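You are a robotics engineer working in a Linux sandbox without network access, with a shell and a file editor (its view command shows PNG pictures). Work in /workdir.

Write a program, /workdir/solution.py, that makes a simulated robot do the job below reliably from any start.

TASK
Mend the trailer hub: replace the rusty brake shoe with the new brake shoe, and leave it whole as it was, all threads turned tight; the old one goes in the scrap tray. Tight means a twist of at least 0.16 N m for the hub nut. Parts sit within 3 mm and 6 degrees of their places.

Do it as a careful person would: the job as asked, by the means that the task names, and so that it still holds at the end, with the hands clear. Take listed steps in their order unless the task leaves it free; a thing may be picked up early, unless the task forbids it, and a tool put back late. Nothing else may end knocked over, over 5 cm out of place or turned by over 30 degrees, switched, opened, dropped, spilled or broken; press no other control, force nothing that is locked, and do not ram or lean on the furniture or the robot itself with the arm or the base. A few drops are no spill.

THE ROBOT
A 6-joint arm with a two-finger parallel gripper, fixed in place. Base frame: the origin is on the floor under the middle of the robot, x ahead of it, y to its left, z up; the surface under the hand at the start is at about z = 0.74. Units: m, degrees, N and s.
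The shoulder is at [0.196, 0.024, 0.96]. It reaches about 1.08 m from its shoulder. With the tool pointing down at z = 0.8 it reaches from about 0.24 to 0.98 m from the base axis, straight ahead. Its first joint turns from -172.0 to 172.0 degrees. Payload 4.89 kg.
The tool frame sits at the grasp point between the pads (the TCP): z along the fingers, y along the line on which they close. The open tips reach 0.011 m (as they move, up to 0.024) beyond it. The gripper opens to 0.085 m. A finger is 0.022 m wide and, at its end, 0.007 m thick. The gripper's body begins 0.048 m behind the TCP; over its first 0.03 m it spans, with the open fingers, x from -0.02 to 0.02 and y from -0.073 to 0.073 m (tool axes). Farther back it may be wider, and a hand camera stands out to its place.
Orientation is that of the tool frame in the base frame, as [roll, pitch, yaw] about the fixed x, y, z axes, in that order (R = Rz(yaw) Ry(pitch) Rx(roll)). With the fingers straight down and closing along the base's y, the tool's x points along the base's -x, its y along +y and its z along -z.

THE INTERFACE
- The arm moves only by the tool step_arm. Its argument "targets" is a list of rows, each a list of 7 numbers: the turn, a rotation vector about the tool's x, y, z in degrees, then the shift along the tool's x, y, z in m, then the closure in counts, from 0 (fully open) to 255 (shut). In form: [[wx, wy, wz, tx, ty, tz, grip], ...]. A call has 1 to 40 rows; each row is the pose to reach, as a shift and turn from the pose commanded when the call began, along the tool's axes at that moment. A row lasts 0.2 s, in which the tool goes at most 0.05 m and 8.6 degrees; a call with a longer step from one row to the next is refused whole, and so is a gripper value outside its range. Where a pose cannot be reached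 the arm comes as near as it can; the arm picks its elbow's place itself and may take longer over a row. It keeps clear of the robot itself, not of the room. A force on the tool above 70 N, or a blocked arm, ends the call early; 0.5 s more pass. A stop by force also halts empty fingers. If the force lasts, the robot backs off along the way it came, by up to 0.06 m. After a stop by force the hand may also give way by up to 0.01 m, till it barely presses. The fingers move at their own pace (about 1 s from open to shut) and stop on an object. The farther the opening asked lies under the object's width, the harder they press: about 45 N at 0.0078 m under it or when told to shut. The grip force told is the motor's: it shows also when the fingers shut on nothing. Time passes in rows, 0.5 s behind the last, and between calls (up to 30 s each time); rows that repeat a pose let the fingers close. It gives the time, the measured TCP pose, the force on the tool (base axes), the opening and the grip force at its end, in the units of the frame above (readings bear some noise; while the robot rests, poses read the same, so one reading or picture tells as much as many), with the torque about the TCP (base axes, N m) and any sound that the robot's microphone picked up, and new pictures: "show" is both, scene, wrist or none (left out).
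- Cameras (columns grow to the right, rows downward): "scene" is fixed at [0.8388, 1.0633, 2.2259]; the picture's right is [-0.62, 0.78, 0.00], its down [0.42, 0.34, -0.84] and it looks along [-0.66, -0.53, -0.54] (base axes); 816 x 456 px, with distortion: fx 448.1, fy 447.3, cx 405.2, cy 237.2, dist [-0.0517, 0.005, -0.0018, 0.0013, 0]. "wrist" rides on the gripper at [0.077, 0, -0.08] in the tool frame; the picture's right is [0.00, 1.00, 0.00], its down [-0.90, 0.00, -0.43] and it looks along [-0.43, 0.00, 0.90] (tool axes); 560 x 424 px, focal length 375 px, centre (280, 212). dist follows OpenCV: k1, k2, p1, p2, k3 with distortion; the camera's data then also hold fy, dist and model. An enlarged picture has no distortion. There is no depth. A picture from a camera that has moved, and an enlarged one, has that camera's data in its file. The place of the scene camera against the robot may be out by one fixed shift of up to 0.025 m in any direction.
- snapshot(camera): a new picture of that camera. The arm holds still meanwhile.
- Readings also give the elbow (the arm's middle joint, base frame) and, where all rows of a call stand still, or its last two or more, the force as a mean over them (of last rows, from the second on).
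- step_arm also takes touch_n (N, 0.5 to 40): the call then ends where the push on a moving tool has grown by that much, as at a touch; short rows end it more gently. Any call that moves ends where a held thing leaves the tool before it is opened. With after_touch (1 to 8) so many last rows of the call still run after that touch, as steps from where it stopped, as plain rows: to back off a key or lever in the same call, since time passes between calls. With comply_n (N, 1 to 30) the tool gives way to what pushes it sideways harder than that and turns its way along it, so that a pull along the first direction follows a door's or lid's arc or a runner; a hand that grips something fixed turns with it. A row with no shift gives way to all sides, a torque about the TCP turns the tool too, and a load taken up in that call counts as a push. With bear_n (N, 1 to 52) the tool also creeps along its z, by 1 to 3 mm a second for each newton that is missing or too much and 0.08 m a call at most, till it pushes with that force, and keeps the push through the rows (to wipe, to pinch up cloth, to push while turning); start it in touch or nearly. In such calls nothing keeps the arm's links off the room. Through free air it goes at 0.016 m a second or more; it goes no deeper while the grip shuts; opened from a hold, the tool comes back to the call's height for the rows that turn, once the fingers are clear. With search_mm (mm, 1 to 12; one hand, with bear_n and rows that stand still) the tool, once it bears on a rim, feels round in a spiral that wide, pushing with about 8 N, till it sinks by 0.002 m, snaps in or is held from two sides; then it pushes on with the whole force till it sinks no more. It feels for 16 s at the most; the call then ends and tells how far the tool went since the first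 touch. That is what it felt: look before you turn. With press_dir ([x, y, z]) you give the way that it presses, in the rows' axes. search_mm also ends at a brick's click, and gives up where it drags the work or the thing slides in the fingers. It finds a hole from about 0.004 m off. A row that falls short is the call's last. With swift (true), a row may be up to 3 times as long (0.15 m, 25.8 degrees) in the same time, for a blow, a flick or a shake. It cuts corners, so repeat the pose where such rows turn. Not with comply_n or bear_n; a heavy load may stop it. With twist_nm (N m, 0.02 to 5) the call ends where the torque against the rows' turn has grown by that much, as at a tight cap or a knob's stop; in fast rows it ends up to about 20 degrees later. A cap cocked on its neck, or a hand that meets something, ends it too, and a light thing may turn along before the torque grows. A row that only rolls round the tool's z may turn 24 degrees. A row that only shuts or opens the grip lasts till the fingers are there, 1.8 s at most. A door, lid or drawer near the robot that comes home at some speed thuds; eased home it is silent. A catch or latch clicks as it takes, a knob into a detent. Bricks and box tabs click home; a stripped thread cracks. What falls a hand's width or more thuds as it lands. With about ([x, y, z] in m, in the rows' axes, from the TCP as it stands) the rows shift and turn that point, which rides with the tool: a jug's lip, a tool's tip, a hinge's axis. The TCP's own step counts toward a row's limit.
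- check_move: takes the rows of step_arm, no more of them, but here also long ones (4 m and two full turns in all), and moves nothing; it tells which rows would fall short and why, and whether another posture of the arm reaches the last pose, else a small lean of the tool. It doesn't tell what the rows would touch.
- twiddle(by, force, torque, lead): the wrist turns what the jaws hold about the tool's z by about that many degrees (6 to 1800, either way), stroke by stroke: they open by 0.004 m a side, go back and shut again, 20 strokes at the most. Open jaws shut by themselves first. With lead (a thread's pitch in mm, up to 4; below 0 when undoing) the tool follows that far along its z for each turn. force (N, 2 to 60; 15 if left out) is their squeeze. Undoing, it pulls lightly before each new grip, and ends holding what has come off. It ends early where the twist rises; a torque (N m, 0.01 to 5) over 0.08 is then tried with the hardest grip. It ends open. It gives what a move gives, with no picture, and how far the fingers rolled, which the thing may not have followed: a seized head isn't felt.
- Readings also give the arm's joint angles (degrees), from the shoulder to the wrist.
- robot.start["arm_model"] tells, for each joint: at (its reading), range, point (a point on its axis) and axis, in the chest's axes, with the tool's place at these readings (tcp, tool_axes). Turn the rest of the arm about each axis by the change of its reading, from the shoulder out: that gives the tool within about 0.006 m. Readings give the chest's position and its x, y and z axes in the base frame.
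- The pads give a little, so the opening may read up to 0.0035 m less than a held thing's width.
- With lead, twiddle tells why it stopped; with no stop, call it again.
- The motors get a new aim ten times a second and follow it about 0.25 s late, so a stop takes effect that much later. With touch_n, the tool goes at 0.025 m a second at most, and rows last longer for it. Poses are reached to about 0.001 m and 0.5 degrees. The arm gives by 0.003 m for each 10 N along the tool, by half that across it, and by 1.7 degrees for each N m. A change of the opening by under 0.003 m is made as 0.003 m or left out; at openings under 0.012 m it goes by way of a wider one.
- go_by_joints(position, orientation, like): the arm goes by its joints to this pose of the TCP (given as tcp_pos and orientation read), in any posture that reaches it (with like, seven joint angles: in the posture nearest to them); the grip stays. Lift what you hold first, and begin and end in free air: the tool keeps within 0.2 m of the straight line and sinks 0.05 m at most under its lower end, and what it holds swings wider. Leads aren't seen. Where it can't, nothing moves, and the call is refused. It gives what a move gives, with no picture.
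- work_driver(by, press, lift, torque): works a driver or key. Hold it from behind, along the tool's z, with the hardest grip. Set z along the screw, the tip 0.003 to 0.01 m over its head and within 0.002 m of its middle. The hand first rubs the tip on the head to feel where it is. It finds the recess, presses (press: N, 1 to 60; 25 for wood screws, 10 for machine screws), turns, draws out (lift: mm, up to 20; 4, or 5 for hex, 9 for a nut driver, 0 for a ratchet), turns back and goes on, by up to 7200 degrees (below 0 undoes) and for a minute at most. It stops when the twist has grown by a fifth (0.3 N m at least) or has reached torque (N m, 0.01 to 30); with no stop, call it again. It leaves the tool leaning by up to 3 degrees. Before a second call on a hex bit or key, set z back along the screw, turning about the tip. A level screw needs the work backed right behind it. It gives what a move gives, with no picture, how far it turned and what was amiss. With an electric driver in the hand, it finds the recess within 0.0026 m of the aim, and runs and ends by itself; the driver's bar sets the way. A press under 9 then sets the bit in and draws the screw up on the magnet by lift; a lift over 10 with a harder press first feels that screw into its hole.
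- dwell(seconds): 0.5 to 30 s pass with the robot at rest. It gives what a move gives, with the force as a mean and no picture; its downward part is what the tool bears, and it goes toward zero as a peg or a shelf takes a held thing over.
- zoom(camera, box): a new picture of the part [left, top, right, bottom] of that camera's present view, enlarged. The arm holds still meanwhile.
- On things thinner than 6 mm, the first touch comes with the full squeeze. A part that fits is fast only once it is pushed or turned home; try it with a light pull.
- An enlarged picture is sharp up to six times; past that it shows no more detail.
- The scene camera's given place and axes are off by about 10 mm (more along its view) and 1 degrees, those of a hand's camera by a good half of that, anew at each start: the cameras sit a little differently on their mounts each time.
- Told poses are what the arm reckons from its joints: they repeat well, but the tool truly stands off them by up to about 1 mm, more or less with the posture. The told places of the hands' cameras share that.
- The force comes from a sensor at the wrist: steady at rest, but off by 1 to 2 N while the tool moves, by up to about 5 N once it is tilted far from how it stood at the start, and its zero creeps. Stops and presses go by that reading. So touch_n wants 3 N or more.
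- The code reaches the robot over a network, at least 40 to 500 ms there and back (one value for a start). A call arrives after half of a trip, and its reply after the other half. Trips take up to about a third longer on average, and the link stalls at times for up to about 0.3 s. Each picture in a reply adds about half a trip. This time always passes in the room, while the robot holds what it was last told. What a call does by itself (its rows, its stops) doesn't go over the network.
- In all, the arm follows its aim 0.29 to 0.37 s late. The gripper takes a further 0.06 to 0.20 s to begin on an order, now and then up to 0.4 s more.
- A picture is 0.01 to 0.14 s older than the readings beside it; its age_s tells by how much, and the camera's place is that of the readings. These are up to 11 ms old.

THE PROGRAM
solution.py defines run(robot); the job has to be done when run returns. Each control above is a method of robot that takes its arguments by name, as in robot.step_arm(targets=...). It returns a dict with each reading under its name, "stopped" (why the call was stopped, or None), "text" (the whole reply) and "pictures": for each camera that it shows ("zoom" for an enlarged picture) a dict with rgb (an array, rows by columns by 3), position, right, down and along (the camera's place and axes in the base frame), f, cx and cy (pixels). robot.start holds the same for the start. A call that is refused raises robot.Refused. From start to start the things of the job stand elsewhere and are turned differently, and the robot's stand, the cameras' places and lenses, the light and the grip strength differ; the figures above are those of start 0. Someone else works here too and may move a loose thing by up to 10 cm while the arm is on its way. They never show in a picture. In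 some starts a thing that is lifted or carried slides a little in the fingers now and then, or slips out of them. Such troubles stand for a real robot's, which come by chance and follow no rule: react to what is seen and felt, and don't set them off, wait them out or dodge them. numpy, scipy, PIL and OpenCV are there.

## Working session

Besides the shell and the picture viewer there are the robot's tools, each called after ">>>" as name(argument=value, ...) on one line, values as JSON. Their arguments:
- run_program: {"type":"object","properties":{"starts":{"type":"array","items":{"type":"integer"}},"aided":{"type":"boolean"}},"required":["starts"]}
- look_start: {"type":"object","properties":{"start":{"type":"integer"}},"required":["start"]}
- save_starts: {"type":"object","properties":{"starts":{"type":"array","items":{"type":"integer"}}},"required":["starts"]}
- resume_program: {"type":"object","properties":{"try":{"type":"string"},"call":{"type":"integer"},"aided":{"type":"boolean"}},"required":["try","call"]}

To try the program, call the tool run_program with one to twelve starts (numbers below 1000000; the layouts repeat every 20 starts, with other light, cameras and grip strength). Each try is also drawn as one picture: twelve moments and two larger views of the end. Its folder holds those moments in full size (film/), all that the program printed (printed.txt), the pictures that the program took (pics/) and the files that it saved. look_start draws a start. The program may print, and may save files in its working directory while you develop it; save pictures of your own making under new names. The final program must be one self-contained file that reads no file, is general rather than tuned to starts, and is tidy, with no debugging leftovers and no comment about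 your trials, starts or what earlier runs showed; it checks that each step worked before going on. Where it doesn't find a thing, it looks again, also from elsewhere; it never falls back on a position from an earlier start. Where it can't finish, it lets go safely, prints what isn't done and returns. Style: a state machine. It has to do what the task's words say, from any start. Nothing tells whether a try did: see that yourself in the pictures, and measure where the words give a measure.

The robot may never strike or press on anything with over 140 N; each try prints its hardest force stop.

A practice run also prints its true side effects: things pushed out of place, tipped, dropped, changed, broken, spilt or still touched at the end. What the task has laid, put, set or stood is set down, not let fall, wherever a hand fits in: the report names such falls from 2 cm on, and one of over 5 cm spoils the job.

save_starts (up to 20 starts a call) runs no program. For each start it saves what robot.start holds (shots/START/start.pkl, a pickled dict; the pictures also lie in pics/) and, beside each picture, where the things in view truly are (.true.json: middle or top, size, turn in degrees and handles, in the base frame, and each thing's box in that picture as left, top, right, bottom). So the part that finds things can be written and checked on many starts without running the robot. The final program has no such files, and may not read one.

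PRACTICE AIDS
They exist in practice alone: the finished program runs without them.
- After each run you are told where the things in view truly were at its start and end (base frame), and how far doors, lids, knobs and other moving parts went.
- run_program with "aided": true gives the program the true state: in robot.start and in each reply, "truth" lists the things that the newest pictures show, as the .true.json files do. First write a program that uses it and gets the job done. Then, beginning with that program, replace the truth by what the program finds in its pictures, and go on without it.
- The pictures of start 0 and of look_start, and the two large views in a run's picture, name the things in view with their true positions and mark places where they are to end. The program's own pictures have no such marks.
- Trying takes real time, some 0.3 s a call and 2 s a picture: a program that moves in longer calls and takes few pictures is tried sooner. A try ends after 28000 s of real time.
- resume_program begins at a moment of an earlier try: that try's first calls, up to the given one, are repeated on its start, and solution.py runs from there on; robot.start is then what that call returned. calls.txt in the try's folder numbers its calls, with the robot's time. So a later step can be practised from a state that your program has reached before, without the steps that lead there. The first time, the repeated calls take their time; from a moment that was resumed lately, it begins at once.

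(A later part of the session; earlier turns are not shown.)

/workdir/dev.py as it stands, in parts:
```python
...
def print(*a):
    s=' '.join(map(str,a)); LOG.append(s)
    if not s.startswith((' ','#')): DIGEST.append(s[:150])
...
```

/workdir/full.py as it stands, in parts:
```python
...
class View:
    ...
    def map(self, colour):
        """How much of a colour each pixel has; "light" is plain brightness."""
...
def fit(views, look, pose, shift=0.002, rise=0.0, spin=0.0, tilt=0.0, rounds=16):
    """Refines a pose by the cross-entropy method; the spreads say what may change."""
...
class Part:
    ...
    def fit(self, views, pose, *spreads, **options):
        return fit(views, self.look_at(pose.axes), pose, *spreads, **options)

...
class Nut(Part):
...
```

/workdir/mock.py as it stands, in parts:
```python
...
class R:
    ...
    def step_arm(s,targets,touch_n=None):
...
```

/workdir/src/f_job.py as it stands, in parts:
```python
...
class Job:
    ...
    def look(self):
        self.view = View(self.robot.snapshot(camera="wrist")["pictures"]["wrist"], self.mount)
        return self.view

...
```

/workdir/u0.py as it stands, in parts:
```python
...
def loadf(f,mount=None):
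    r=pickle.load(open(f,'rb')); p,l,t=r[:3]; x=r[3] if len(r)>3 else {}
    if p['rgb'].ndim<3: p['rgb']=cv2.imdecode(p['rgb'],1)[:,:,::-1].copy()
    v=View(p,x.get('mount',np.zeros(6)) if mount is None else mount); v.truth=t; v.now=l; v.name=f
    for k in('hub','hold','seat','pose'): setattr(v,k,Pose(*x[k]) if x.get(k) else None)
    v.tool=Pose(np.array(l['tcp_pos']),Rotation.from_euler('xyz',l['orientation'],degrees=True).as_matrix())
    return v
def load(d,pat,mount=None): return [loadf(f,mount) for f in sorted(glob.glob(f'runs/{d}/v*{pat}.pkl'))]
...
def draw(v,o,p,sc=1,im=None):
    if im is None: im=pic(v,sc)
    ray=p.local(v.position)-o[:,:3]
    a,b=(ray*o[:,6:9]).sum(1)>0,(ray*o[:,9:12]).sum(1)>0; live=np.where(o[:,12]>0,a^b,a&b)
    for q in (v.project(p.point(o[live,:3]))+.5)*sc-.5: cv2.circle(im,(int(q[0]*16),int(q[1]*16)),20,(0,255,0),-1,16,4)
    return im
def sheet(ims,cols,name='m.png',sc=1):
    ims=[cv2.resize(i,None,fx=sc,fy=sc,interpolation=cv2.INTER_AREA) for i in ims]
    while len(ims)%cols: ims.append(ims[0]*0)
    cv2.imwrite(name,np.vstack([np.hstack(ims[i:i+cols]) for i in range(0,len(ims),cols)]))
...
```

```bash
cd /workdir; python lg.py '051*' | cut -c1-330; sed -n '/^#3/,$p' runs/051_start303/log.txt | cut -c1-200 | head -24;  sed -n '/^#14/,$p' runs/051_start308/log.txt | cut -c1-150 | grep -v unreachable | head -40; grep unreachable runs/051_start308/log.txt | cut -c1-40 | sort | uniq -c | sort -rn | head -12
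```

```text
== 051_start300 END t 829.8 calls 510
== 051_start301 END t 837.7 calls 511
== 051_start302 END t 958.6 calls 514
 #25 fit the hub nut 172s g1 i1 mirage
== 051_start303 END t 153.3 calls 102
 #4 take off the hub nut -88s g0 i0 out of reach; out of reach; out of reach; out of reach; out of reach; out of reach; out of reach; out of reach; out of reach; out of reach; Giving up: too many attempts. Not done: take off the hub nut; take off the thrust washer; ; out of reach
== 051_start304 END t 1016.7 calls 505
== 051_start305 END t 999.2 calls 531
 #26 fit the dust cap 70s g2 i1 left
== 051_start306 END t 1028.3 calls 518
 #22 fit the brake drum 59s g1 i10 
== 051_start307 END t 885.2 calls 516
== 051_start308 END t 914.5 calls 791
 #14 scrap the rusty brake shoe -327s g18 i0 left; left; Giving up: too many attempts. Not done: scrap the rusty brake shoe; fit the new brake shoe
== 051_start309 END t 901.0 calls 518
 #18 fit the steady spring 60s g2 i1 noclose
== 051_start310 END t 890.6 calls 527
 #26 fit the dust cap 70s g2 i1 it has slid in the fingers
== 051_start311 END t 965.2 calls 598
 #15 fit the new brake shoe 102s g2 i1 left
 #25 fit the hub nut 200s g3 i1 it has slid in the fingers; it has slid in the fingers
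#3 take off the dust cap t=54 call=35
  LOCATE v11 0.93/0.51d0.2t0 seated no truth
  GRIP w=0.0497 yaw 90 lean 0 cost 0.0 fits True short -1
      [43] step_arm ['heard: pop']  F [0.2, -0.3, -0.6] w 0.0497 at (0 0 162)
  SET_DOWN v12 (-244 115 89)
  LOCATE v12 0.98/0.57d0.7t0 (-245 114 23) tilt 0 no truth
#4 take off the hub nut t=88 call=52
  LOCATE v13 0.68/0.31d0.6t0 S[0.79/0.57] 0.60/0.26d0.3t0 S[0.88/0.49] (-115 -151 17) tilt 58 no truth
      unreachable (-115 -151 211) would fall short: row 16 (row 16: joint 3 at its end (1 is at the shoulder); short by 0.01
take off the hub nut: the arm was stopped: out of reach
  RECOVER v15 (-120 -87 308)
take off the hub nut: the arm was stopped: out of reach
  RECOVER v15 (-123 -86 311)
take off the hub nut: the arm was stopped: out of reach
  RECOVER v15 (-124 -86 312)
take off the hub nut: the arm was stopped: out of reach
  RECOVER v15 (-124 -85 312)
take off the hub nut: the arm was stopped: out of reach
  RECOVER v15 (-124 -85 313)
take off the hub nut: the arm was stopped: out of reach
  RECOVER v15 (-124 -85 314)
take off the hub nut: the arm was stopped: out of reach
  RECOVER v15 (-124 -84 314)
take off the hub nut: the arm was stopped: out of reach
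#14 scrap the rusty brake shoe t=327 call=220
  LOCATE v32 1.00/0.43d0.4t0 seated no truth
  GRIP w=0.0069 yaw 69 lean 0 cost 0.0 fits False short -0
  SET_DOWN v33 (147 21 84)
  LOCATE v33 1.00/0.35d0.9t0 0.33/0.11d3.8t2 S[0.92/0.41] (173 12 16) tilt 0 no truth
  APPROACH v35 S[1.00/0.39] S[0.98/0.41] S[1.00/0.35] 0.00/0.00d0.4t2 S[0.94/0.47] (173 12 17) tilt 2 no truth
  GRIP w=0.0064 yaw 121 lean 2 cost 0.0 fits False short 0
  SET_DOWN v38 (147 20 85)
  LOCATE v38 1.00/0.35d0.1t0 0.29/0.11d3.0t2 S[0.94/0.45] (173 10 16) tilt 0 no truth
  APPROACH v40 0.00/0.00d0.2t2 S[0.92/0.46] (173 11 16) tilt 0 no truth
  GRIP w=0.0069 yaw 120 lean 0 cost 0.0 fits False short -0
  SET_DOWN v43 (146 21 85)
  LOCATE v43 1.00/0.37d1.2t0 0.33/0.12d3.5t2 S[0.92/0.45] (172 12 16) tilt 0 no truth
  APPROACH v45 0.00/0.00d0.3t2 S[0.92/0.47] (171 12 16) tilt 0 no truth
  GRIP w=0.0069 yaw 120 lean 0 cost 0.0 fits False short 0
  SET_DOWN v48 (147 20 85)
  LOCATE v48 1.00/0.36d0.5t0 0.33/0.11d3.8t2 S[0.92/0.44] (173 11 16) tilt 0 no truth
  APPROACH v50 0.00/0.00d0.4t2 S[0.92/0.44] (173 11 16) tilt 0 no truth
  GRIP w=0.0069 yaw 120 lean 0 cost 0.0 fits False short 0
  SET_DOWN v53 (147 20 85)
  LOCATE v53 1.00/0.36d0.0t0 0.33/0.12d3.3t2 S[0.94/0.45] (173 11 16) tilt 0 no truth
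  APPROACH v55 0.00/0.00d0.6t2 S[0.92/0.46] (173 11 16) tilt 0 no truth
  GRIP w=0.0069 yaw 120 lean 0 cost 0.0 fits False short 0
  SET_DOWN v58 (147 21 84)
  LOCATE v58 1.00/0.37d0.6t0 0.33/0.12d3.3t2 S[0.92/0.47] (173 12 16) tilt 0 no truth
  APPROACH v60 S[1.00/0.42] S[0.98/0.41] S[0.89/0.38] 0.00/0.00d0.4t2 S[0.92/0.45] (173 12 17) tilt 2 no truth
  GRIP w=0.0069 yaw 120 lean 2 cost 0.0 fits False short 0
      [437] step_arm [] stopped in row 1: the held thing left the tool; the commanded pose is  F [0.4, -0.5, -0.3] w 0.0 at (147 20 80)
  SET_DOWN v63 (147 20 80)
scrap the rusty brake shoe: it has left the fingers
  RECOVER v63 (147 20 120)
  LOCATE v63 S[1.00/0.41] (169 23 18) tilt 7 no truth
  APPROACH v64 0.00/0.00d0.2t2 S[0.94/0.47] (168 22 16) tilt 0 no truth
  GRIP w=0.0069 yaw 113 lean 0 cost 0.0 fits False short 0
  SET_DOWN v67 (148 20 84)
  LOCATE v67 1.00/0.38d0.7t0 0.33/0.12d3.3t2 S[0.92/0.45] (173 12 16) tilt 0 no truth
  APPROACH v69 0.00/0.00d0.3t2 S[0.92/0.45] (173 12 16) tilt 0 no truth
  GRIP w=0.0064 yaw 120 lean 0 cost 0.0 fits False short 0
  SET_DOWN v72 (147 20 80)
scrap the rusty brake shoe: it has left the fingers
     21       unreachable (307 99 169) would fal
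     16       unreachable (335 70 169) would fal
     12       unreachable (349 52 48) would fall
     12       unreachable (335 71 169) would fal
     12       unreachable (328 77 50) would fall
      6       unreachable (349 52 49) would fall
      6       unreachable (307 98 169) would fal
      5       unreachable (328 78 50) would fall
      3       unreachable (335 70 168) would fal
      3       unreachable (307 99 168) would fal
      1       unreachable (335 71 170) would fal
      1       unreachable (335 71 168) would fal
```

```bash
cd /workdir; grep -h 'unreachable' runs/051_start308/log.txt | head -8; grep -h -A2 '^#13\|^#1 ' runs/051_start308/log.txt | cut -c1-150; for r in runs/051*; do echo $r $(grep -c unreachable $r/log.txt) $(grep -A1 '^#4 ' $r/log.txt | tail -1 | cut -c1-40) $(sed -n '/^#25/,/^#26/p' $r/log.txt | grep seated | tail -1| cut -c1-40); done; ls -d runs/*start108 runs/*start128 runs/*start8 runs/*start115 runs/*start135 2>/dev/null; grep -h -A8 'scrap the rusty' runs/035_start1[02]8/log.txt | head -20 | cut -c1-150; OMP_NUM_THREADS=1 python - <<'E'
from u0 import *
V=[loadf(f) for f in sorted(glob.glob('runs/051_start303/v01[34]*'))]
for v in V: print(v.now['joint angles'])
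s=pickle.load(open('shots/8/start.pkl','rb')); print(s['arm_model'])
n=Nut(); ims=[]
for v in V:
    p=n.fit([v],v.seat,.001,spin=20); print(p.match,p.score); ims.append(draw(v,n.look.outline,p))
    m=v.map('brass'); ims.append(cv2.cvtColor(np.uint8(np.clip(m*120,0,255)),cv2.COLOR_GRAY2BGR))
sheet(ims,2)
E
```

```text
      unreachable (330 110 230) would fall short: row 7, 8, 9, 10 (row 7: joint 3 at its end (1 is at the shoulder); short
      unreachable (335 71 170) would fall short: row 8, 9, 10, 11 (row 8: joint 3 at its end (1 is at the shoulder); shor
      unreachable (307 99 170) would fall short: row 8 (row 8: joint 3 at its end (1 is at the shoulder); short by 0.007 
      unreachable (328 77 51) would fall short: row 10 (row 10: joint 3 at its end (1 is at the shoulder); short by 0.00
      unreachable (349 52 48) would fall short: row 21, 22, 23, 24, 25 (row 21: joint 3 at its end (1 is at the shoulder
      unreachable (335 70 168) would fall short: row 3, 4, 5, 6 (row 3: joint 3 at its end (1 is at the shoulder); short 
      unreachable (307 99 168) would fall short: row 4 (row 4: joint 3 at its end (1 is at the shoulder); short by 0.01 m
      unreachable (335 70 169) would fall short: row 4, 5, 6, 7 (row 4: joint 3 at its end (1 is at the shoulder); short 
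#1 find the scrap tray t=43 call=29
      unreachable (330 110 230) would fall short: row 7, 8, 9, 10 (row 7: joint 3 at its end (1 is at the shoulder); short
  LOCATE v9 S[1.00/0.50] (335 71 15) tilt 2 no truth
--
#13 find the scrap tray t=323 call=215
      unreachable (335 71 170) would fall short: row 8, 9, 10, 11 (row 8: joint 3 at its end (1 is at the shoulder); shor
      unreachable (307 99 170) would fall short: row 8 (row 8: joint 3 at its end (1 is at the shoulder); short by 0.007 
runs/051_start300 0 LOCATE v13 0.98/0.70d0.1t0 seated no t LOCATE v81 1.00/0.71d0.2t0 seated no t
runs/051_start301 0 LOCATE v14 0.98/0.64d0.6t0 seated no t LOCATE v83 0.98/0.73d0.6t0 seated no t
runs/051_start302 0 LOCATE v13 1.00/0.70d0.5t0 seated no t LOCATE v84 0.98/0.74d0.7t0 seated no t
runs/051_start303 1 LOCATE v13 0.68/0.31d0.6t0 S[0.79/0.57
runs/051_start304 0 LOCATE v13 1.00/0.71d0.5t0 seated no t LOCATE v81 1.00/0.73d0.4t0 seated no t
runs/051_start305 0 LOCATE v13 1.00/0.74d0.5t0 seated no t LOCATE v81 0.98/0.75d0.3t0 seated no t
runs/051_start306 0 LOCATE v13 1.00/0.67d0.2t0 seated no t LOCATE v81 1.00/0.70d0.5t0 seated no t
runs/051_start307 0 LOCATE v13 0.98/0.65d0.4t0 seated no t LOCATE v81 0.97/0.65d0.3t0 seated no t
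runs/051_start308 103 LOCATE v13 1.00/0.69d0.7t0 seated no t
runs/051_start309 0 LOCATE v13 0.93/0.50d0.3t0 seated no t LOCATE v84 1.00/0.73d0.3t0 seated no t
runs/051_start310 1 LOCATE v14 0.97/0.66d0.3t0 seated no t LOCATE v81 1.00/0.68d0.6t0 seated no t
runs/051_start311 24 LOCATE v13 1.00/0.73d0.5t0 seated no t LOCATE v92 1.00/0.72d0.5t0 seated no t
runs/032_start108
runs/032_start115
runs/035_start108
runs/035_start115
runs/037_start115
runs/040_start115
runs/045_start108
runs/046_start108
[-37.7, 40.0, 0.0, 66.1, 106.1, 90.0, 7.4]
[-37.4, 34.4, 0.0, 69.5, 103.9, 90.0, 7.7]
{'at': [-2.12, -16.89, 0.0, 99.1, 82.22, 90.01, -2.14], 'range': [[-170.0, 170.0], [-95.0, 112.0], [0.0, 0.0], [2.0, 164.0], [-66.0, 273.0], [-170.0, 170.0], [-175.0, 175.0]], 'point': [[0.06, 0.0, 0.0], [0.0651, 0.1379, 0.0], [0.0651, 0.1379, 0.0], [-0.0632, 0.0116, 0.4067], [0.325, -0.0028, 0.4598], [0.3296, 0.1241, 0.4598], [0.4296, 0.1204, 0.3599]], 'axis': [[0.0, 0.0, 1.0], [0.0369, 0.9993, 0.0], [0.0, 0.0, 0.0], [0.0369, 0.9993, 0.0], [-0.0369, -0.9993, 0.0], [-0.9993, 0.0369, -0.0003], [0.0002, -0.0003, -1.0]], 'slides': [False, False, False, False, False, False, False], 'tcp': [0.4296, 0.1204, 0.2178], 'tool_axes': [[-1.0, -0.0005, -0.0002], [-0.0005, 1.0, -0.0003], [0.0002, -0.0003, -1.0]]}
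0.65 0.30859429041544595
0.6166666666666667 0.25668018658955893grep: runs/035_start1[02]8/log.txt: No such file or directory
```

View /workdir/m.png

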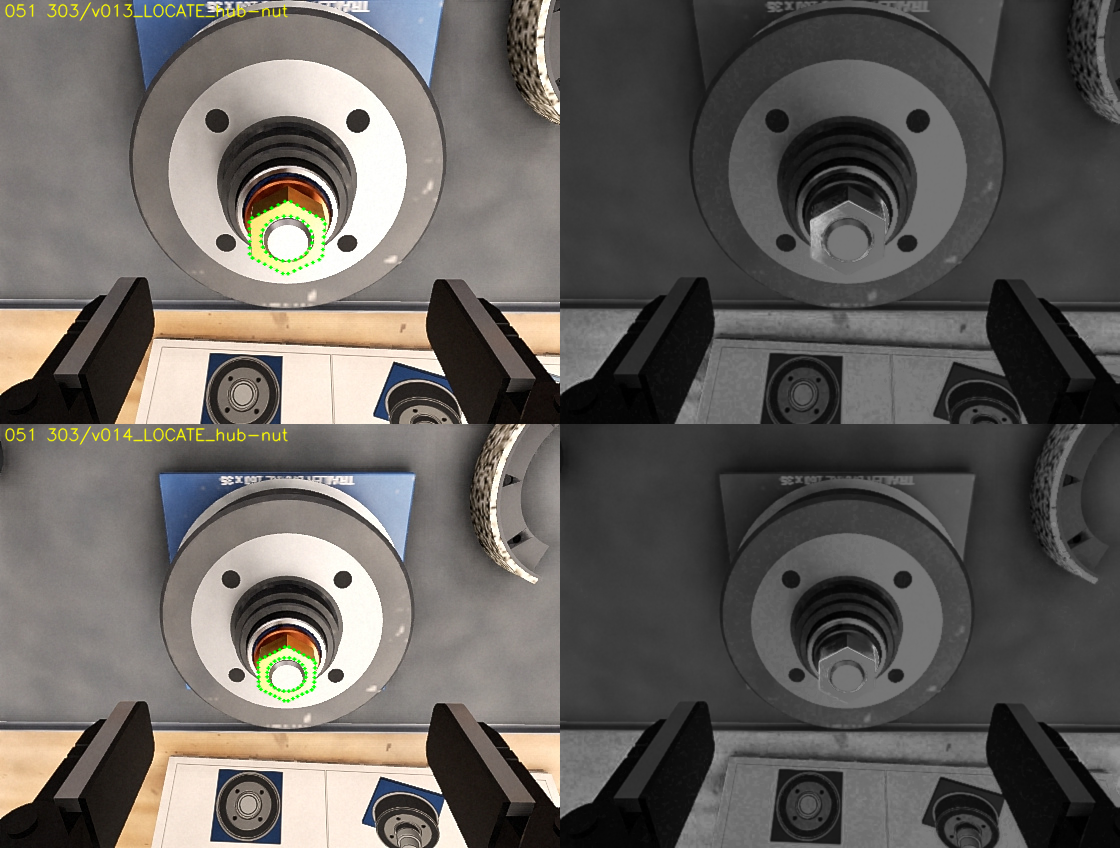

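```bash
cd /workdir; sed -n 52,72p runs/051_start303/calls.txt | tr '\n' ';'; cat > solution.py <<'E'
import numpy as np
from scipy.spatial.transform import Rotation
def run(robot):
    print(robot.start['text'][:900])
    def go(d):
        global x
        R=Rotation.from_euler('xyz',x['orientation'],degrees=True).as_matrix()
        x=robot.step_arm(targets=[[0,0,0,*map(float,R.T@np.array(d)*k/3),0] for k in (1,2,3)]); print(d,x['tcp_pos'],x['joint angles'],x['stopped'],[l for l in x['text'].split('\n') if 'reach' in l])
    global x; x=robot.start
    go([-.05,.03,.02]); go([0,0,.04]); go([-.05,.03,0]); go([-.05,.03,-.02])
E
```

```text
52 88.4 s snapshot;53 88.7 s check_move;54 91.8 s step_arm;55 91.9 s snapshot;56 96.2 s check_move;57 97.7 s step_arm;58 97.8 s snapshot;59 101.9 s check_move;60 102.2 s check_move;61 102.3 s check_move;62 102.4 s check_move;63 104.9 s step_arm;64 106.4 s step_arm;65 107.9 s step_arm;66 108.0 s check_move;67 110.5 s step_arm;68 112.0 s step_arm;69 113.5 s step_arm;70 113.6 s check_move;71 115.3 s step_arm;72 116.8 s step_arm;
```

>>> resume_program(try="051_start303", call=63)

```text
start 303: the program ran to its end; ended at 110 s after 4 calls; force stops 0; side effects: none; picture: runs/052_start303/film.png
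truly, at the start (base frame, m): brake shoe middle [0.794, -0.168, 0.761], turned -135.0 degrees; brake drum middle [0.736, -0.353, 0.815], turned -135.0 degrees; dust cap middle [0.736, -0.353, 0.87], turned -135.0 degrees; shoe scrap top [0.919, -0.063, 0.749], turned -135.0 degrees; stub axle stand middle [0.736, -0.353, 0.816], turned -135.0 degrees; brake pan middle [0.721, -0.339, 0.746], turned -135.0 degrees
truly, at the end (base frame, m): brake shoe middle [0.794, -0.168, 0.761], turned -135.0 degrees; brake drum middle [0.736, -0.353, 0.815], turned -135.0 degrees; small bearing middle [0.736, -0.353, 0.855], turned -135.0 degrees; thrust washer middle [0.736, -0.353, 0.866], turned -135.0 degrees; hub nut middle [0.736, -0.353, 0.877], turned -135.0 degrees; dust cap middle [0.481, -0.445, 0.769], turned -135.0 degrees; shoe scrap top [0.919, -0.063, 0.749], turned -135.0 degrees; stub axle stand middle [0.736, -0.353, 0.816], turned -135.0 degrees; brake pan middle [0.721, -0.339, 0.746], turned -135.0 degrees; brake leaflet middle [1.001, -0.507, 0.873], turned -138.0 degrees
t: 104.9
tcp_pos: [0.7597, -0.5357, 0.9913]
orientation: [-179.7, 0.0, -165.9]
force: [0.2, 0.0, -0.9]
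wrist_torque: [0.0, 0.04, 0.01]
grip_width: 0.0853
gripper_force: 0.0
joint angles: [-46.2, 69.2, 0.0, 2.7, 72.1, 90.1, -60.3]
elbow: [0.3398, -0.2818, 1.1108]
out of reach, approached as far as the arm can: row 9 (row 9: joint 3 at its end (1 is at the shoulder); short by 0.006 m and 1.0 degrees)
joints allow a turn about the tool's z of: [230.0, -110.0]
chest position: [0.0001, -0.0002, 0.96]
chest axes: [[1.0, -0.0001, -0.0002], [0.0001, 1.0, 0.0001], [0.0002, -0.0001, 1.0]]
[-0.05, 0.03, 0.02] [0.7086, -0.5056, 1.0115] [-47.3, 48.6, 0.0, 39.6, 88.4, 90.1, -61.2] None []
[0, 0, 0.04] [0.709, -0.5055, 1.0518] [-47.2, 49.5, 0.0, 32.1, 81.7, 90.1, -61.2] None []
[-0.05, 0.03, 0] [0.6592, -0.4762, 1.0514] [-48.5, 37.8, 0.0, 52.6, 90.6, 90.1, -62.5] None []
[-0.05, 0.03, -0.02] [0.6094, -0.4459, 1.0311] [-50.0, 29.0, 0.0, 69.6, 98.9, 90.1, -63.9] None []
```

```bash
cd /workdir; f(){ echo "== $1"; sed -n "/^#$2 /,/^#$(($2+1)) /p" runs/051_start$1/log.txt | grep -v -E 'heard: (pop|snap)' | sed -E 's/ no truth//; s/would fall short.*//; s/0\././g' | cut -c1-135 | awk '/unreachable/{n++; if(n>3)next} {print}'; }; f 306 22; f 311 25; f 311 15; f 309 18; f 310 26; f 305 26; f 302 25
```

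```text
== 306
#22 fit the brake drum t=683 call=378
  LOCATE v62 1.00/.56d.2t0 (-259 -40 50) tilt 0
  GRIP w=.066 yaw 90 lean 0 cost .0 fits True short 0
      in (.2 .4 66.4) [-.2 -.5 -.3]
      in (.5 .2 64.0) [-.4 -.3  .3]
      in (-.1 -.1 5.8) [ .2 -.5  1.7]
      in (-.0 -.1 5.8) [-.6  .1  6.9]
      in (-.4 .4 5.8) [-.5 -.2  1.5]
      in (-.6 .5 5.8) [ 1.8 -1.4  6.4]
      in (-.0 .4 4.9) [-1.2 -.3  .1]
      in (-.5 .5 4.4) [-1.  -.3  4.1]
      in (.4 .4 4.2) [-.5 -1.6  1.3]
      in (.7 .5 4.1) [-2.3 -1.9  5.3]
  INSERT v65 .66/.34d.6t0 (1 1 143)
  LOCATE v66 1.00/.57d.8t0 seated
#23 fit the small bearing t=742 call=413
== 311
#25 fit the hub nut t=725 call=499
  LOCATE v80 1.00/1.02d.3t0 (-32 142 8) tilt 0
  GRIP w=.03 yaw 90 lean 0 cost .0 fits True short 0
  INSERT v83 .85/.47d3.6t0 (-1 -0 181)
fit the hub nut: it has slid in the fingers
  RECOVER v84 (-1 -0 201)
  SET_DOWN v84 (-32 141 70)
  LOCATE v84 1.00/1.02d1.2t0 (-32 142 8) tilt 0
  GRIP w=.03 yaw 90 lean 0 cost .0 fits True short -0
  INSERT v87 .93/.59d2.0t0 (-1 -0 181)
fit the hub nut: it has slid in the fingers
  RECOVER v88 (-1 0 201)
  SET_DOWN v88 (-33 142 69)
  LOCATE v88 1.00/1.02d.4t0 (-33 142 8) tilt 0
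  GRIP w=.03 yaw 90 lean 0 cost .0 fits True short 0
      in (-.0 -.1 6.5) [-.8  .8  1. ]
  INSERT v91 1.00/.77d.5t0 (-0 -0 157)
      [565] twiddle []  F [1.7, .1, -1.0] w .0452 at (0 0 154)
      [566] twiddle [] the twist at the wrist rose to the torque asked for F [.9, 1.4, -1.0] w .0456 at (0 0 154)
  TIGHTEN fast True
  LOCATE v92 1.00/.72d.5t0 seated
#26 fit the dust cap t=925 call=570
== 311
#15 fit the new brake shoe t=389 call=270
  LOCATE v35 .98/.66d.2t2 (159 91 19) tilt 2
  APPROACH v36 S[1.00/.66] S[1.00/.63] S[.87/.48] (172 -4 16) tilt 0
  GRIP w=.0068 yaw 109 lean 0 cost .0 fits True short 0
      [287] step_arm [] stopped in row 1: the held thing left the tool; the commanded pose is  F [1.2, .2, -.9] w .0 at (161 -29 66)
fit the new brake shoe: it has left the fingers
  RECOVER v38 (161 -29 106)
  LOCATE v38 S[1.00/.65] (170 -6 17) tilt 2
  GRIP w=.0068 yaw 111 lean 0 cost .0 fits True short -0
      in (-.8 -.2 4.2) [-.9 -.4 -1.4]
  INSERT v41 .94/.53d1.1t0 1.00/.78d2.7t3 (-67 -26 120)
  LOCATE v42 .85/.52d1.0t0 seated
#16 fit the return spring t=491 call=317
== 309
#18 fit the steady spring t=508 call=320
  LOCATE v50 1.00/.48d.9t0 (-132 15 6) tilt 0
  GRIP w=.0083 yaw 180 lean 0 cost .0 fits True short -1
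fit the steady spring: the fingers have not closed on it
  RECOVER v53 (-129 16 67)
  LOCATE v53 .00/.00d.3t0 S[1.00/.59] (-207 60 7) tilt 7
  GRIP w=.0127 yaw -75 lean 0 cost .0 fits True short 0
      in (-.1 .3 -.2) [ .2 -.2  1.3]
  INSERT v56 1.00/.35d1.0t0 (-57 0 115)
  LOCATE v57 .87/.38d.5t0 seated
#19 fit the steady cap t=568 call=358
== 310
#26 fit the dust cap t=818 call=476
  LOCATE v82 .98/.58d.1t0 (-244 115 23) tilt 0
  GRIP w=.0496 yaw 90 lean 0 cost .0 fits True short -0
  INSERT v85 .78/.31d1.5t0 (0 0 204)
fit the dust cap: it has slid in the fingers
  RECOVER v86 (-0 -0 223)
  SET_DOWN v86 (-245 115 89)
  LOCATE v86 1.00/.57d1.1t0 (-245 114 23) tilt 0
  GRIP w=.0496 yaw 90 lean 0 cost .0 fits True short -0
      in (.2 .1 .9) [1.  .2 .7]
  INSERT v89 .81/.33d.4t0 (-1 1 191)
  PRESS fast True
  LOCATE v90 .95/.48d.5t0 seated
#27 fit the dust cap t=888 call=526
== 305
#26 fit the dust cap t=926 call=486
  LOCATE v82 .98/.62d.3t0 (-246 115 23) tilt 0
  GRIP w=.0496 yaw 90 lean 0 cost .0 fits True short 1
      [502] step_arm [] stopped in row 5: the held thing left the tool; the commanded pose is  F [-.5, .9, -.4] w .0118 at (-178 83 136
fit the dust cap: it has left the fingers
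  RECOVER v85 (-178 84 176)
  LOCATE v85 S[.98/.62] (-230 108 24) tilt 1
  GRIP w=.0496 yaw 90 lean 0 cost .0 fits True short 0
      in (.1 -.4 1.1) [.4 .1 .4]
  INSERT v88 .80/.36d.5t0 (0 -0 192)
  PRESS fast True
  LOCATE v89 .93/.55d.2t0 seated
#27 fit the dust cap t=996 call=530
== 302
#25 fit the hub nut t=741 call=450
  LOCATE v77 1.00/.94d.1t0 (-33 142 8) tilt 0
  APPROACH v78 S[1.00/.93] S[1.00/.85] S[1.00/.98] (-33 142 8) tilt 0
fit the hub nut: it is not where it seemed to be
  RECOVER v80 (-33 142 112)
  LOCATE v80 S[1.00/.99] (-60 157 9) tilt 2
  GRIP w=.03 yaw 88 lean 0 cost .0 fits True short 1
      in (.2 -.3 6.1) [-.4 -.6  1.4]
  INSERT v83 1.00/.76d.3t0 (-0 -0 157)
      [481] twiddle []  F [.6, .1, .4] w .0451 at (-1 -0 153)
      [482] twiddle [] the twist at the wrist rose to the torque asked for F [.4, .5, -.1] w .0451 at (0 -0 152)
  TIGHTEN fast True
  LOCATE v84 .98/.74d.7t0 seated
#26 fit the dust cap t=913 call=486
```

```bash
cd /workdir && wc -l src/* && cat src/a_base.py src/b_vision.py
```

```text
  116 src/a_base.py
  243 src/b_vision.py
  426 src/c_parts.py
  192 src/d_arm.py
  208 src/e_bench.py
  581 src/f_job.py
 1766 total
"""Replaces the rusty brake shoe of a trailer hub and puts the hub together again.

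The wrist camera finds every part by fitting its outline to the pictures. A state
machine takes the parts in turn, and looks at each again after it has moved it.
"""
from dataclasses import dataclass, replace
from enum import Enum, auto
from functools import lru_cache
from itertools import chain, islice, product

import cv2
import numpy as np
from scipy.optimize import least_squares
from scipy.spatial.distance import cdist
from scipy.spatial.transform import Rotation

UP = np.array([0.0, 0.0, 1.0])
LEVEL = np.eye(3)


class Trouble(Exception):
    """A step did not work; the part has to be looked at again."""


class GiveUp(Exception):
    """The job cannot be finished."""


# ---------------------------------------------------------------- geometry

def wrap(angle, period=360.0):
    return (angle + period / 2) % period - period / 2


def polar(radius, angle, z=0.0):
    return np.array([radius * np.cos(np.radians(angle)), radius * np.sin(np.radians(angle)), z])


def heading(vector):
    return float(np.degrees(np.arctan2(vector[1], vector[0])))


def span(a, b):
    """Level distance between points."""
    return np.linalg.norm((np.asarray(a) - b)[..., :2], axis=-1)


def at_height(point, z):
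    return np.array([point[0], point[1], z])


def turn(axis, angle):
    return Rotation.from_euler(axis, angle, degrees=True).as_matrix()


@lru_cache
def down(yaw, lean=0.0, roll=0.0):
    """Fingers down, the camera on the side of yaw; lean swings the fingertips to that side, roll across it."""
    return turn("z", yaw) @ turn("x", 180 + roll) @ turn("y", lean)


def astride(line):
    """Fingers that close along a line, as nearly down as that allows."""
    fingers = line * line[2] - UP
    fingers /= np.linalg.norm(fingers)
    return np.column_stack([np.cross(line, fingers), line, fingers])


def yaw_of(axes):
    """The side on which the camera stands, for these tool axes."""
    return heading(axes[:, 1]) + 90


@dataclass
class Pose:
    """Where a thing is; match is the share of its outline that the pictures bear out, and score how strongly."""
    centre: np.ndarray
    axes: np.ndarray
    match: float = 0.0
    score: float = 0.0

    @property
    def merit(self):
        return self.match * self.score

    @property
    def yaw(self):
        return heading(self.axes[:, 0])

    @property
    def tilt(self):
        return float(np.degrees(np.arccos(np.clip(self.axes[2, 2], -1, 1))))

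    def point(self, local):
        return self.centre + np.asarray(local) @ self.axes.T

    def local(self, point):
        return (point - self.centre) @ self.axes

    def carry(self, local):
        return Pose(self.point(local.centre), self.axes @ local.axes)

    def relate(self, pose):
        return Pose(self.local(pose.centre), self.axes.T @ pose.axes)

    def shifted(self, shift):
        return Pose(self.centre + shift, self.axes)

    def is_near(self, pose):
        """Whether two poses differ by little but their height."""
        return span(self.centre, pose.centre) < 0.008 and Rotation.from_matrix(self.axes.T @ pose.axes).magnitude() < 0.15


def upright(centre, yaw=0.0):
    return Pose(np.array(centre, float), turn("z", yaw))


# ---------------------------------------------------------------- pictures

HUES = {"red": (0, 16), "rust": (15, 10), "warm": (30, 36), "gold": (47, 18), "green": (131, 35), "blue": (219, 25)}


class View:
    """A picture and its camera; mount corrects the camera's told place and axes."""

    def __init__(self, picture, mount=np.zeros(6)):
        self.picture = picture
        self.focal = np.array([picture["f"], picture.get("fy", picture["f"])])
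        self.middle = np.array([picture["cx"], picture["cy"]]) - 0.5
        self.maps = {}
        self.remount(mount)

    def remount(self, mount):
        told = np.array([self.picture[name] for name in ("right", "down", "along")]).T
        self.position = self.picture["position"] + told @ mount[:3]
        self.axes = told @ Rotation.from_rotvec(mount[3:]).as_matrix()

    def project(self, points):
        seen = (points - self.position.astype(points.dtype)) @ self.axes.astype(points.dtype)
        return seen[..., :2] / np.maximum(seen[..., 2:], 0.01) * self.focal.astype("f4") + self.middle.astype("f4")

    def rays(self, pixels):
        """The lines of sight through pixels, scaled to a fall of one metre."""
        rays = np.c_[(pixels - self.middle) / self.focal, np.ones(len(pixels))] @ self.axes.T
        return rays / np.maximum(-rays[:, 2:], 1e-3)

    def map(self, colour):
        """How much of a colour each pixel has; "light" is plain brightness."""
        if not self.maps:
            rgb = cv2.GaussianBlur(self.picture["rgb"].astype("f4") / 255, (0, 0), 0.6)
            most, least = rgb.max(2), rgb.min(2)
            greys = rgb[(most - least < 0.3 * most) & (most > 0.15) & (most < 0.9)]
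            if len(greys) > 1000:
                rgb /= np.median(greys / greys.mean(1, keepdims=True), axis=0)
            self.maps = {"light": rgb.mean(2), "chroma": rgb.max(2) - rgb.min(2),
                         "hue": cv2.cvtColor(rgb, cv2.COLOR_RGB2HSV)[..., 0]}
        if colour not in self.maps:
            self.maps[colour] = self.derive(colour)
        return self.maps[colour]

    def derive(self, colour):
        light = self.map("light")
        if colour == "dark":
            return 0.5 * np.clip(1 - light / np.median(light), 0, 1)
        if colour == "speckle":
            corners = np.sqrt(np.maximum(cv2.cornerMinEigenVal(light, 7), 0))
            return cv2.medianBlur(np.uint8(np.minimum(900 * corners, 100)), 15) / np.float32(255)
        if colour == "brass":
            return 2 * self.map("gold") + light
        if colour == "copper":
            return np.clip(10 * self.map("warm") - 0.5, 0, 1) * light
        hue, width = HUES[colour]
        return self.maps["chroma"] * np.clip(1.5 - 1.5 * abs(wrap(self.maps["hue"] - hue)) / width, 0, 1)

    def sample(self, colour, points):
        """The colour's amount at a table of points; NaN outside the picture."""
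        pixels = np.ascontiguousarray(self.project(points), "f4")
        return cv2.remap(self.map(colour), pixels, None, cv2.INTER_LINEAR, borderValue=np.nan)


# An outline is a table of edge samples: the point, the way in which the colour
# falls off, the normals of the two faces that meet there, and whether it shows
# only as a silhouette.

def edges(points, outward, face, other=None, silhouette=False):
    columns = np.broadcast_arrays(points, outward, face, face if other is None else other)
    return np.c_[np.hstack(columns), np.full(len(points), silhouette)].astype("f4")


def spokes(count, first=0.0, last=360.0):
    return np.array([polar(1, first + (last - first) * (k + 0.5) / count) for k in range(count)])


def ring(radius, z, count, arc=(0, 360), hole=False, centre=0):
    """A circle on a face that looks up."""
    way = spokes(count, *arc)
    return edges(way * radius + z * UP + centre, -way if hole else way, UP)


def hexagon(across, z, silhouette=False):
    """The upper edges of a six-sided prism, with a flat towards x."""
    points = np.array([[across / 2, y, z] for y in np.linspace(-0.245, 0.245, 6) * across])
    side = edges(points, [0.7, 0, 0.7], UP, [1, 0, 0], True) if silhouette else edges(points, [1, 0, 0], UP)
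    return np.vstack([moved(side, turn("z", angle)) for angle in range(0, 360, 60)])


def cylinder(radius, length, count, levels, ends=True):
    """The silhouette of a cylinder about z."""
    way = spokes(count)
    before, after = way @ turn("z", 180 / count), way @ turn("z", -180 / count)
    parts = [edges(way * radius + z * UP, way, before, after, True)
             for z in (np.arange(levels) + 0.5) / levels * length - length / 2]
    for end in (UP, -UP) if ends else ():
        parts.append(edges(way * radius + end * length / 2, (way + end) / np.sqrt(2), end, way, True))
    return np.vstack(parts)


def moved(outline, axes, shift=0):
    result = outline.copy()
    result[:, :12] = (outline[:, :12].reshape(-1, 3) @ axes.T).reshape(-1, 12)
    result[:, :3] += shift
    return result


def both_faces(*outlines):
    top = np.vstack(outlines)
    return np.vstack([top, moved(top, turn("x", 180))])


@dataclass
class Look:
    """How a thing shows in a picture."""
    colour: str
    outline: np.ndarray
    anchor: tuple = (0, 0, 0)   # the middle of a spot that gives it away
    blob: float = 0.012         # the size of that spot
    grain: float = 0.002        # the size of its least feature
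    draws: int = 12             # poses to try at each spot


def rate(view, look, centres, axes, probe):
    """Score and match of an outline at many poses, by the fall of colour across its edges."""
    outline, centres, axes = look.outline, np.asarray(centres, "f4"), np.asarray(axes, "f4")
    rays = np.einsum("...j,...jk->...k", view.position.astype("f4") - centres, axes)
    first, second = (rays @ outline[:, k:k + 3].T > (outline[:, :3] * outline[:, k:k + 3]).sum(1) for k in (6, 9))
    live = np.where(outline[:, 12] > 0, first ^ second, first & second)
    used = live.any(0)
    if not used.any():
        return np.zeros(len(centres)), np.zeros(len(centres))
    live, outline = live[:, used], outline[used]
    inner, outer = (view.sample(look.colour, centres[:, None] + points @ axes.swapaxes(-1, -2))
                    for points in (outline[:, :3] + side * outline[:, 3:6] for side in (-probe, probe)))
    fall = np.nan_to_num(inner - outer) * live
    count = np.maximum(live.sum(1), 0.15 * len(look.outline))
    return (fall / np.sqrt(abs(fall) + 0.03)).sum(1) / count, (fall > 0.035).sum(1) / count


def fit(views, look, pose, shift=0.002, rise=0.0, spin=0.0, tilt=0.0, rounds=16):
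    """Refines a pose by the cross-entropy method; the spreads say what may change."""
    random = np.random.default_rng(1)
    ray = views[-1].position - pose.centre
    ways = np.array([[1, 0, 0], [0, 1, 0], ray / ray[2]])
    spread = np.r_[shift, shift, rise, np.radians([tilt, tilt, spin])]
    fine = 1.1 * np.linalg.norm(ray) / views[-1].focal[0]

    def judge(steps, probe):
        steps = steps * spread
        centres = pose.centre + steps[:, :3] @ ways
        axes = Rotation.from_rotvec(steps[:, 3:]).as_matrix() @ pose.axes
        score, match = np.mean([rate(view, look, centres, axes, probe) for view in views], axis=0)
        return centres, axes, match, score

    mean, cover = np.zeros(6), np.eye(6)
    for probe in np.geomspace(max(fine, min(shift, 0.0015)), fine, rounds):
        steps = mean + random.standard_normal((160, 6)) @ np.linalg.cholesky(cover).T
        steps[0] = mean
        best = steps[np.argsort(0.002 * (steps ** 2).sum(1) - judge(steps, float(probe))[3])[:20]]
        cover = 0.3 * cover + 0.7 * (best - mean).T @ (best - mean) / len(best) + 1e-6 * np.eye(6)
        mean = best.mean(0)
    return Pose(*(value[0] for value in judge(mean[None], float(fine))))


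def triangulate(views, look, pose, source):
    """Slides a pose along its line of sight in the source view, to where all the views bear it out best."""
    ray = source.position - pose.centre
    centres = pose.centre + np.outer(np.linspace(-0.04, 0.04, 41), ray / ray[2])
    scores = sum(rate(view, look, centres, pose.axes, look.grain)[0] for view in views)
    return Pose(centres[scores.argmax()], pose.axes)


def bright_rays(view, look, level):
    """Lines of sight to the spots that stand out in a colour, the strongest first."""
    scale = view.focal[0] * -view.axes[2, 2] / (view.position[2] - level)
    amount, stride = view.map(look.colour), max(1, round(look.grain * scale))
    blobs = np.subtract(*(cv2.GaussianBlur(amount, (0, 0), k * look.blob * scale) for k in (1, 2.5)))[::stride, ::stride]
    order = np.argsort(-blobs, axis=None)[:20000]
    order = order[blobs.flat[order] > 0.003]
    return view.rays(np.column_stack(np.unravel_index(order, blobs.shape)[::-1]) * stride)


def search(view, part, levels, possible):
    """The likeliest poses of a part in a picture, lying or leaning on one of the levels.

    Many poses are drawn at random; the best of each neighbourhood are bred for some rounds.
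    """
    random, poses = np.random.default_rng(2), []

    def turned(axes, spread):
        return Rotation.from_rotvec(random.standard_normal((len(axes), 3)) * spread, degrees=True).as_matrix() @ axes

    def judge(look, anchors, axes):
        return np.concatenate([rate(view, look, anchors[k:k + 4000] - axes[k:k + 4000] @ look.anchor,
                                    axes[k:k + 4000], 0.7 * look.grain)[0] for k in range(0, len(axes), 4000)])

    for rank, (rest, height) in enumerate(part.rests):
        look, drawn = part.look_at(rest), []
        rays = bright_rays(view, look, levels[0])
        for level in levels:
            fall = view.position[2] - level - height
            usable = rays[possible(view.position + rays * (fall - rest[2] @ look.anchor), level)][:2000]
            count = look.draws * len(usable) // (3 if rank else 1)
            if count:
                axes = Rotation.from_rotvec(np.outer(random.uniform(0, 2 * np.pi, count), UP)).as_matrix() @ rest
                axes = turned(axes, np.outer(random.choice([0, 1, 1], count), [part.leaning, part.leaning, 0]))
                falls = fall + part.depth(rest) - part.depth(axes) - axes[:, 2] @ look.anchor
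                anchors = view.position + usable[(random.random(count) ** 2 * len(usable)).astype(int)] * falls[:, None]
                drawn.append((anchors, axes, judge(look, anchors, axes)))
        if not drawn:
            continue
        anchors, axes, scores = map(np.concatenate, zip(*drawn))
        step = min(np.degrees(look.grain / part.radius), 8)
        for size, families in zip(np.linspace(1.5, 0.5, 9), (120, 120, 90, 60, 45, 30, 20, 15, 10)):
            order = np.argsort(-scores)[:3000]
            order = order[np.sort(np.unique(np.round(anchors[order] / (3 * look.grain)), axis=0, return_index=True)[1])]
            anchors, axes = (np.repeat(values[order[:families]], 40, axis=0) for values in (anchors, axes))
            sizes = np.where(np.arange(len(axes)) % 40, size, 0)[:, None]
            steps, sight = random.standard_normal(anchors.shape) * sizes, view.position - anchors
            anchors += steps * [0.5, 0.5, 0] * look.grain + steps[:, 2:] * sight / sight[:, 2:] * 0.03 * part.radius
            axes = turned(axes, sizes * step)
            scores = judge(look, anchors, axes)
            best = scores.reshape(-1, 40).argmax(1) + np.arange(0, len(axes), 40)
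            anchors, axes, scores = anchors[best], axes[best], scores[best]
        poses += [fit([view], look, Pose(anchors[k] - axes[k] @ look.anchor, axes[k]), look.grain / 2, 0.03 * part.radius, 2, 2)
                  for k in np.argsort(-scores)[:3]]
    return sorted(poses, key=lambda pose: -pose.merit)


def calibrate(sightings, guess):
    """The camera's mount and a fixed thing's pose, from (view, point on the thing, pixel)."""
    def misses(values):
        pose = upright([*values[6:8], guess.centre[2]], values[8])
        for view in {view for view, _, _ in sightings}:
            view.remount(values[:6])
        return np.r_[np.ravel([view.project(pose.point(point)) - pixel for view, point, pixel in sightings]),
                     values[:3] / 0.05, values[3:6] / 0.05]

    found = least_squares(misses, np.r_[np.zeros(6), guess.centre[:2], guess.yaw], loss="soft_l1", f_scale=0.3,
                          x_scale=[0.001] * 3 + [0.005] * 3 + [0.001, 0.001, 1]).x
    return found[:6], upright([*found[6:8], guess.centre[2]], found[8]), float(np.sqrt(np.mean(misses(found) ** 2)))
```

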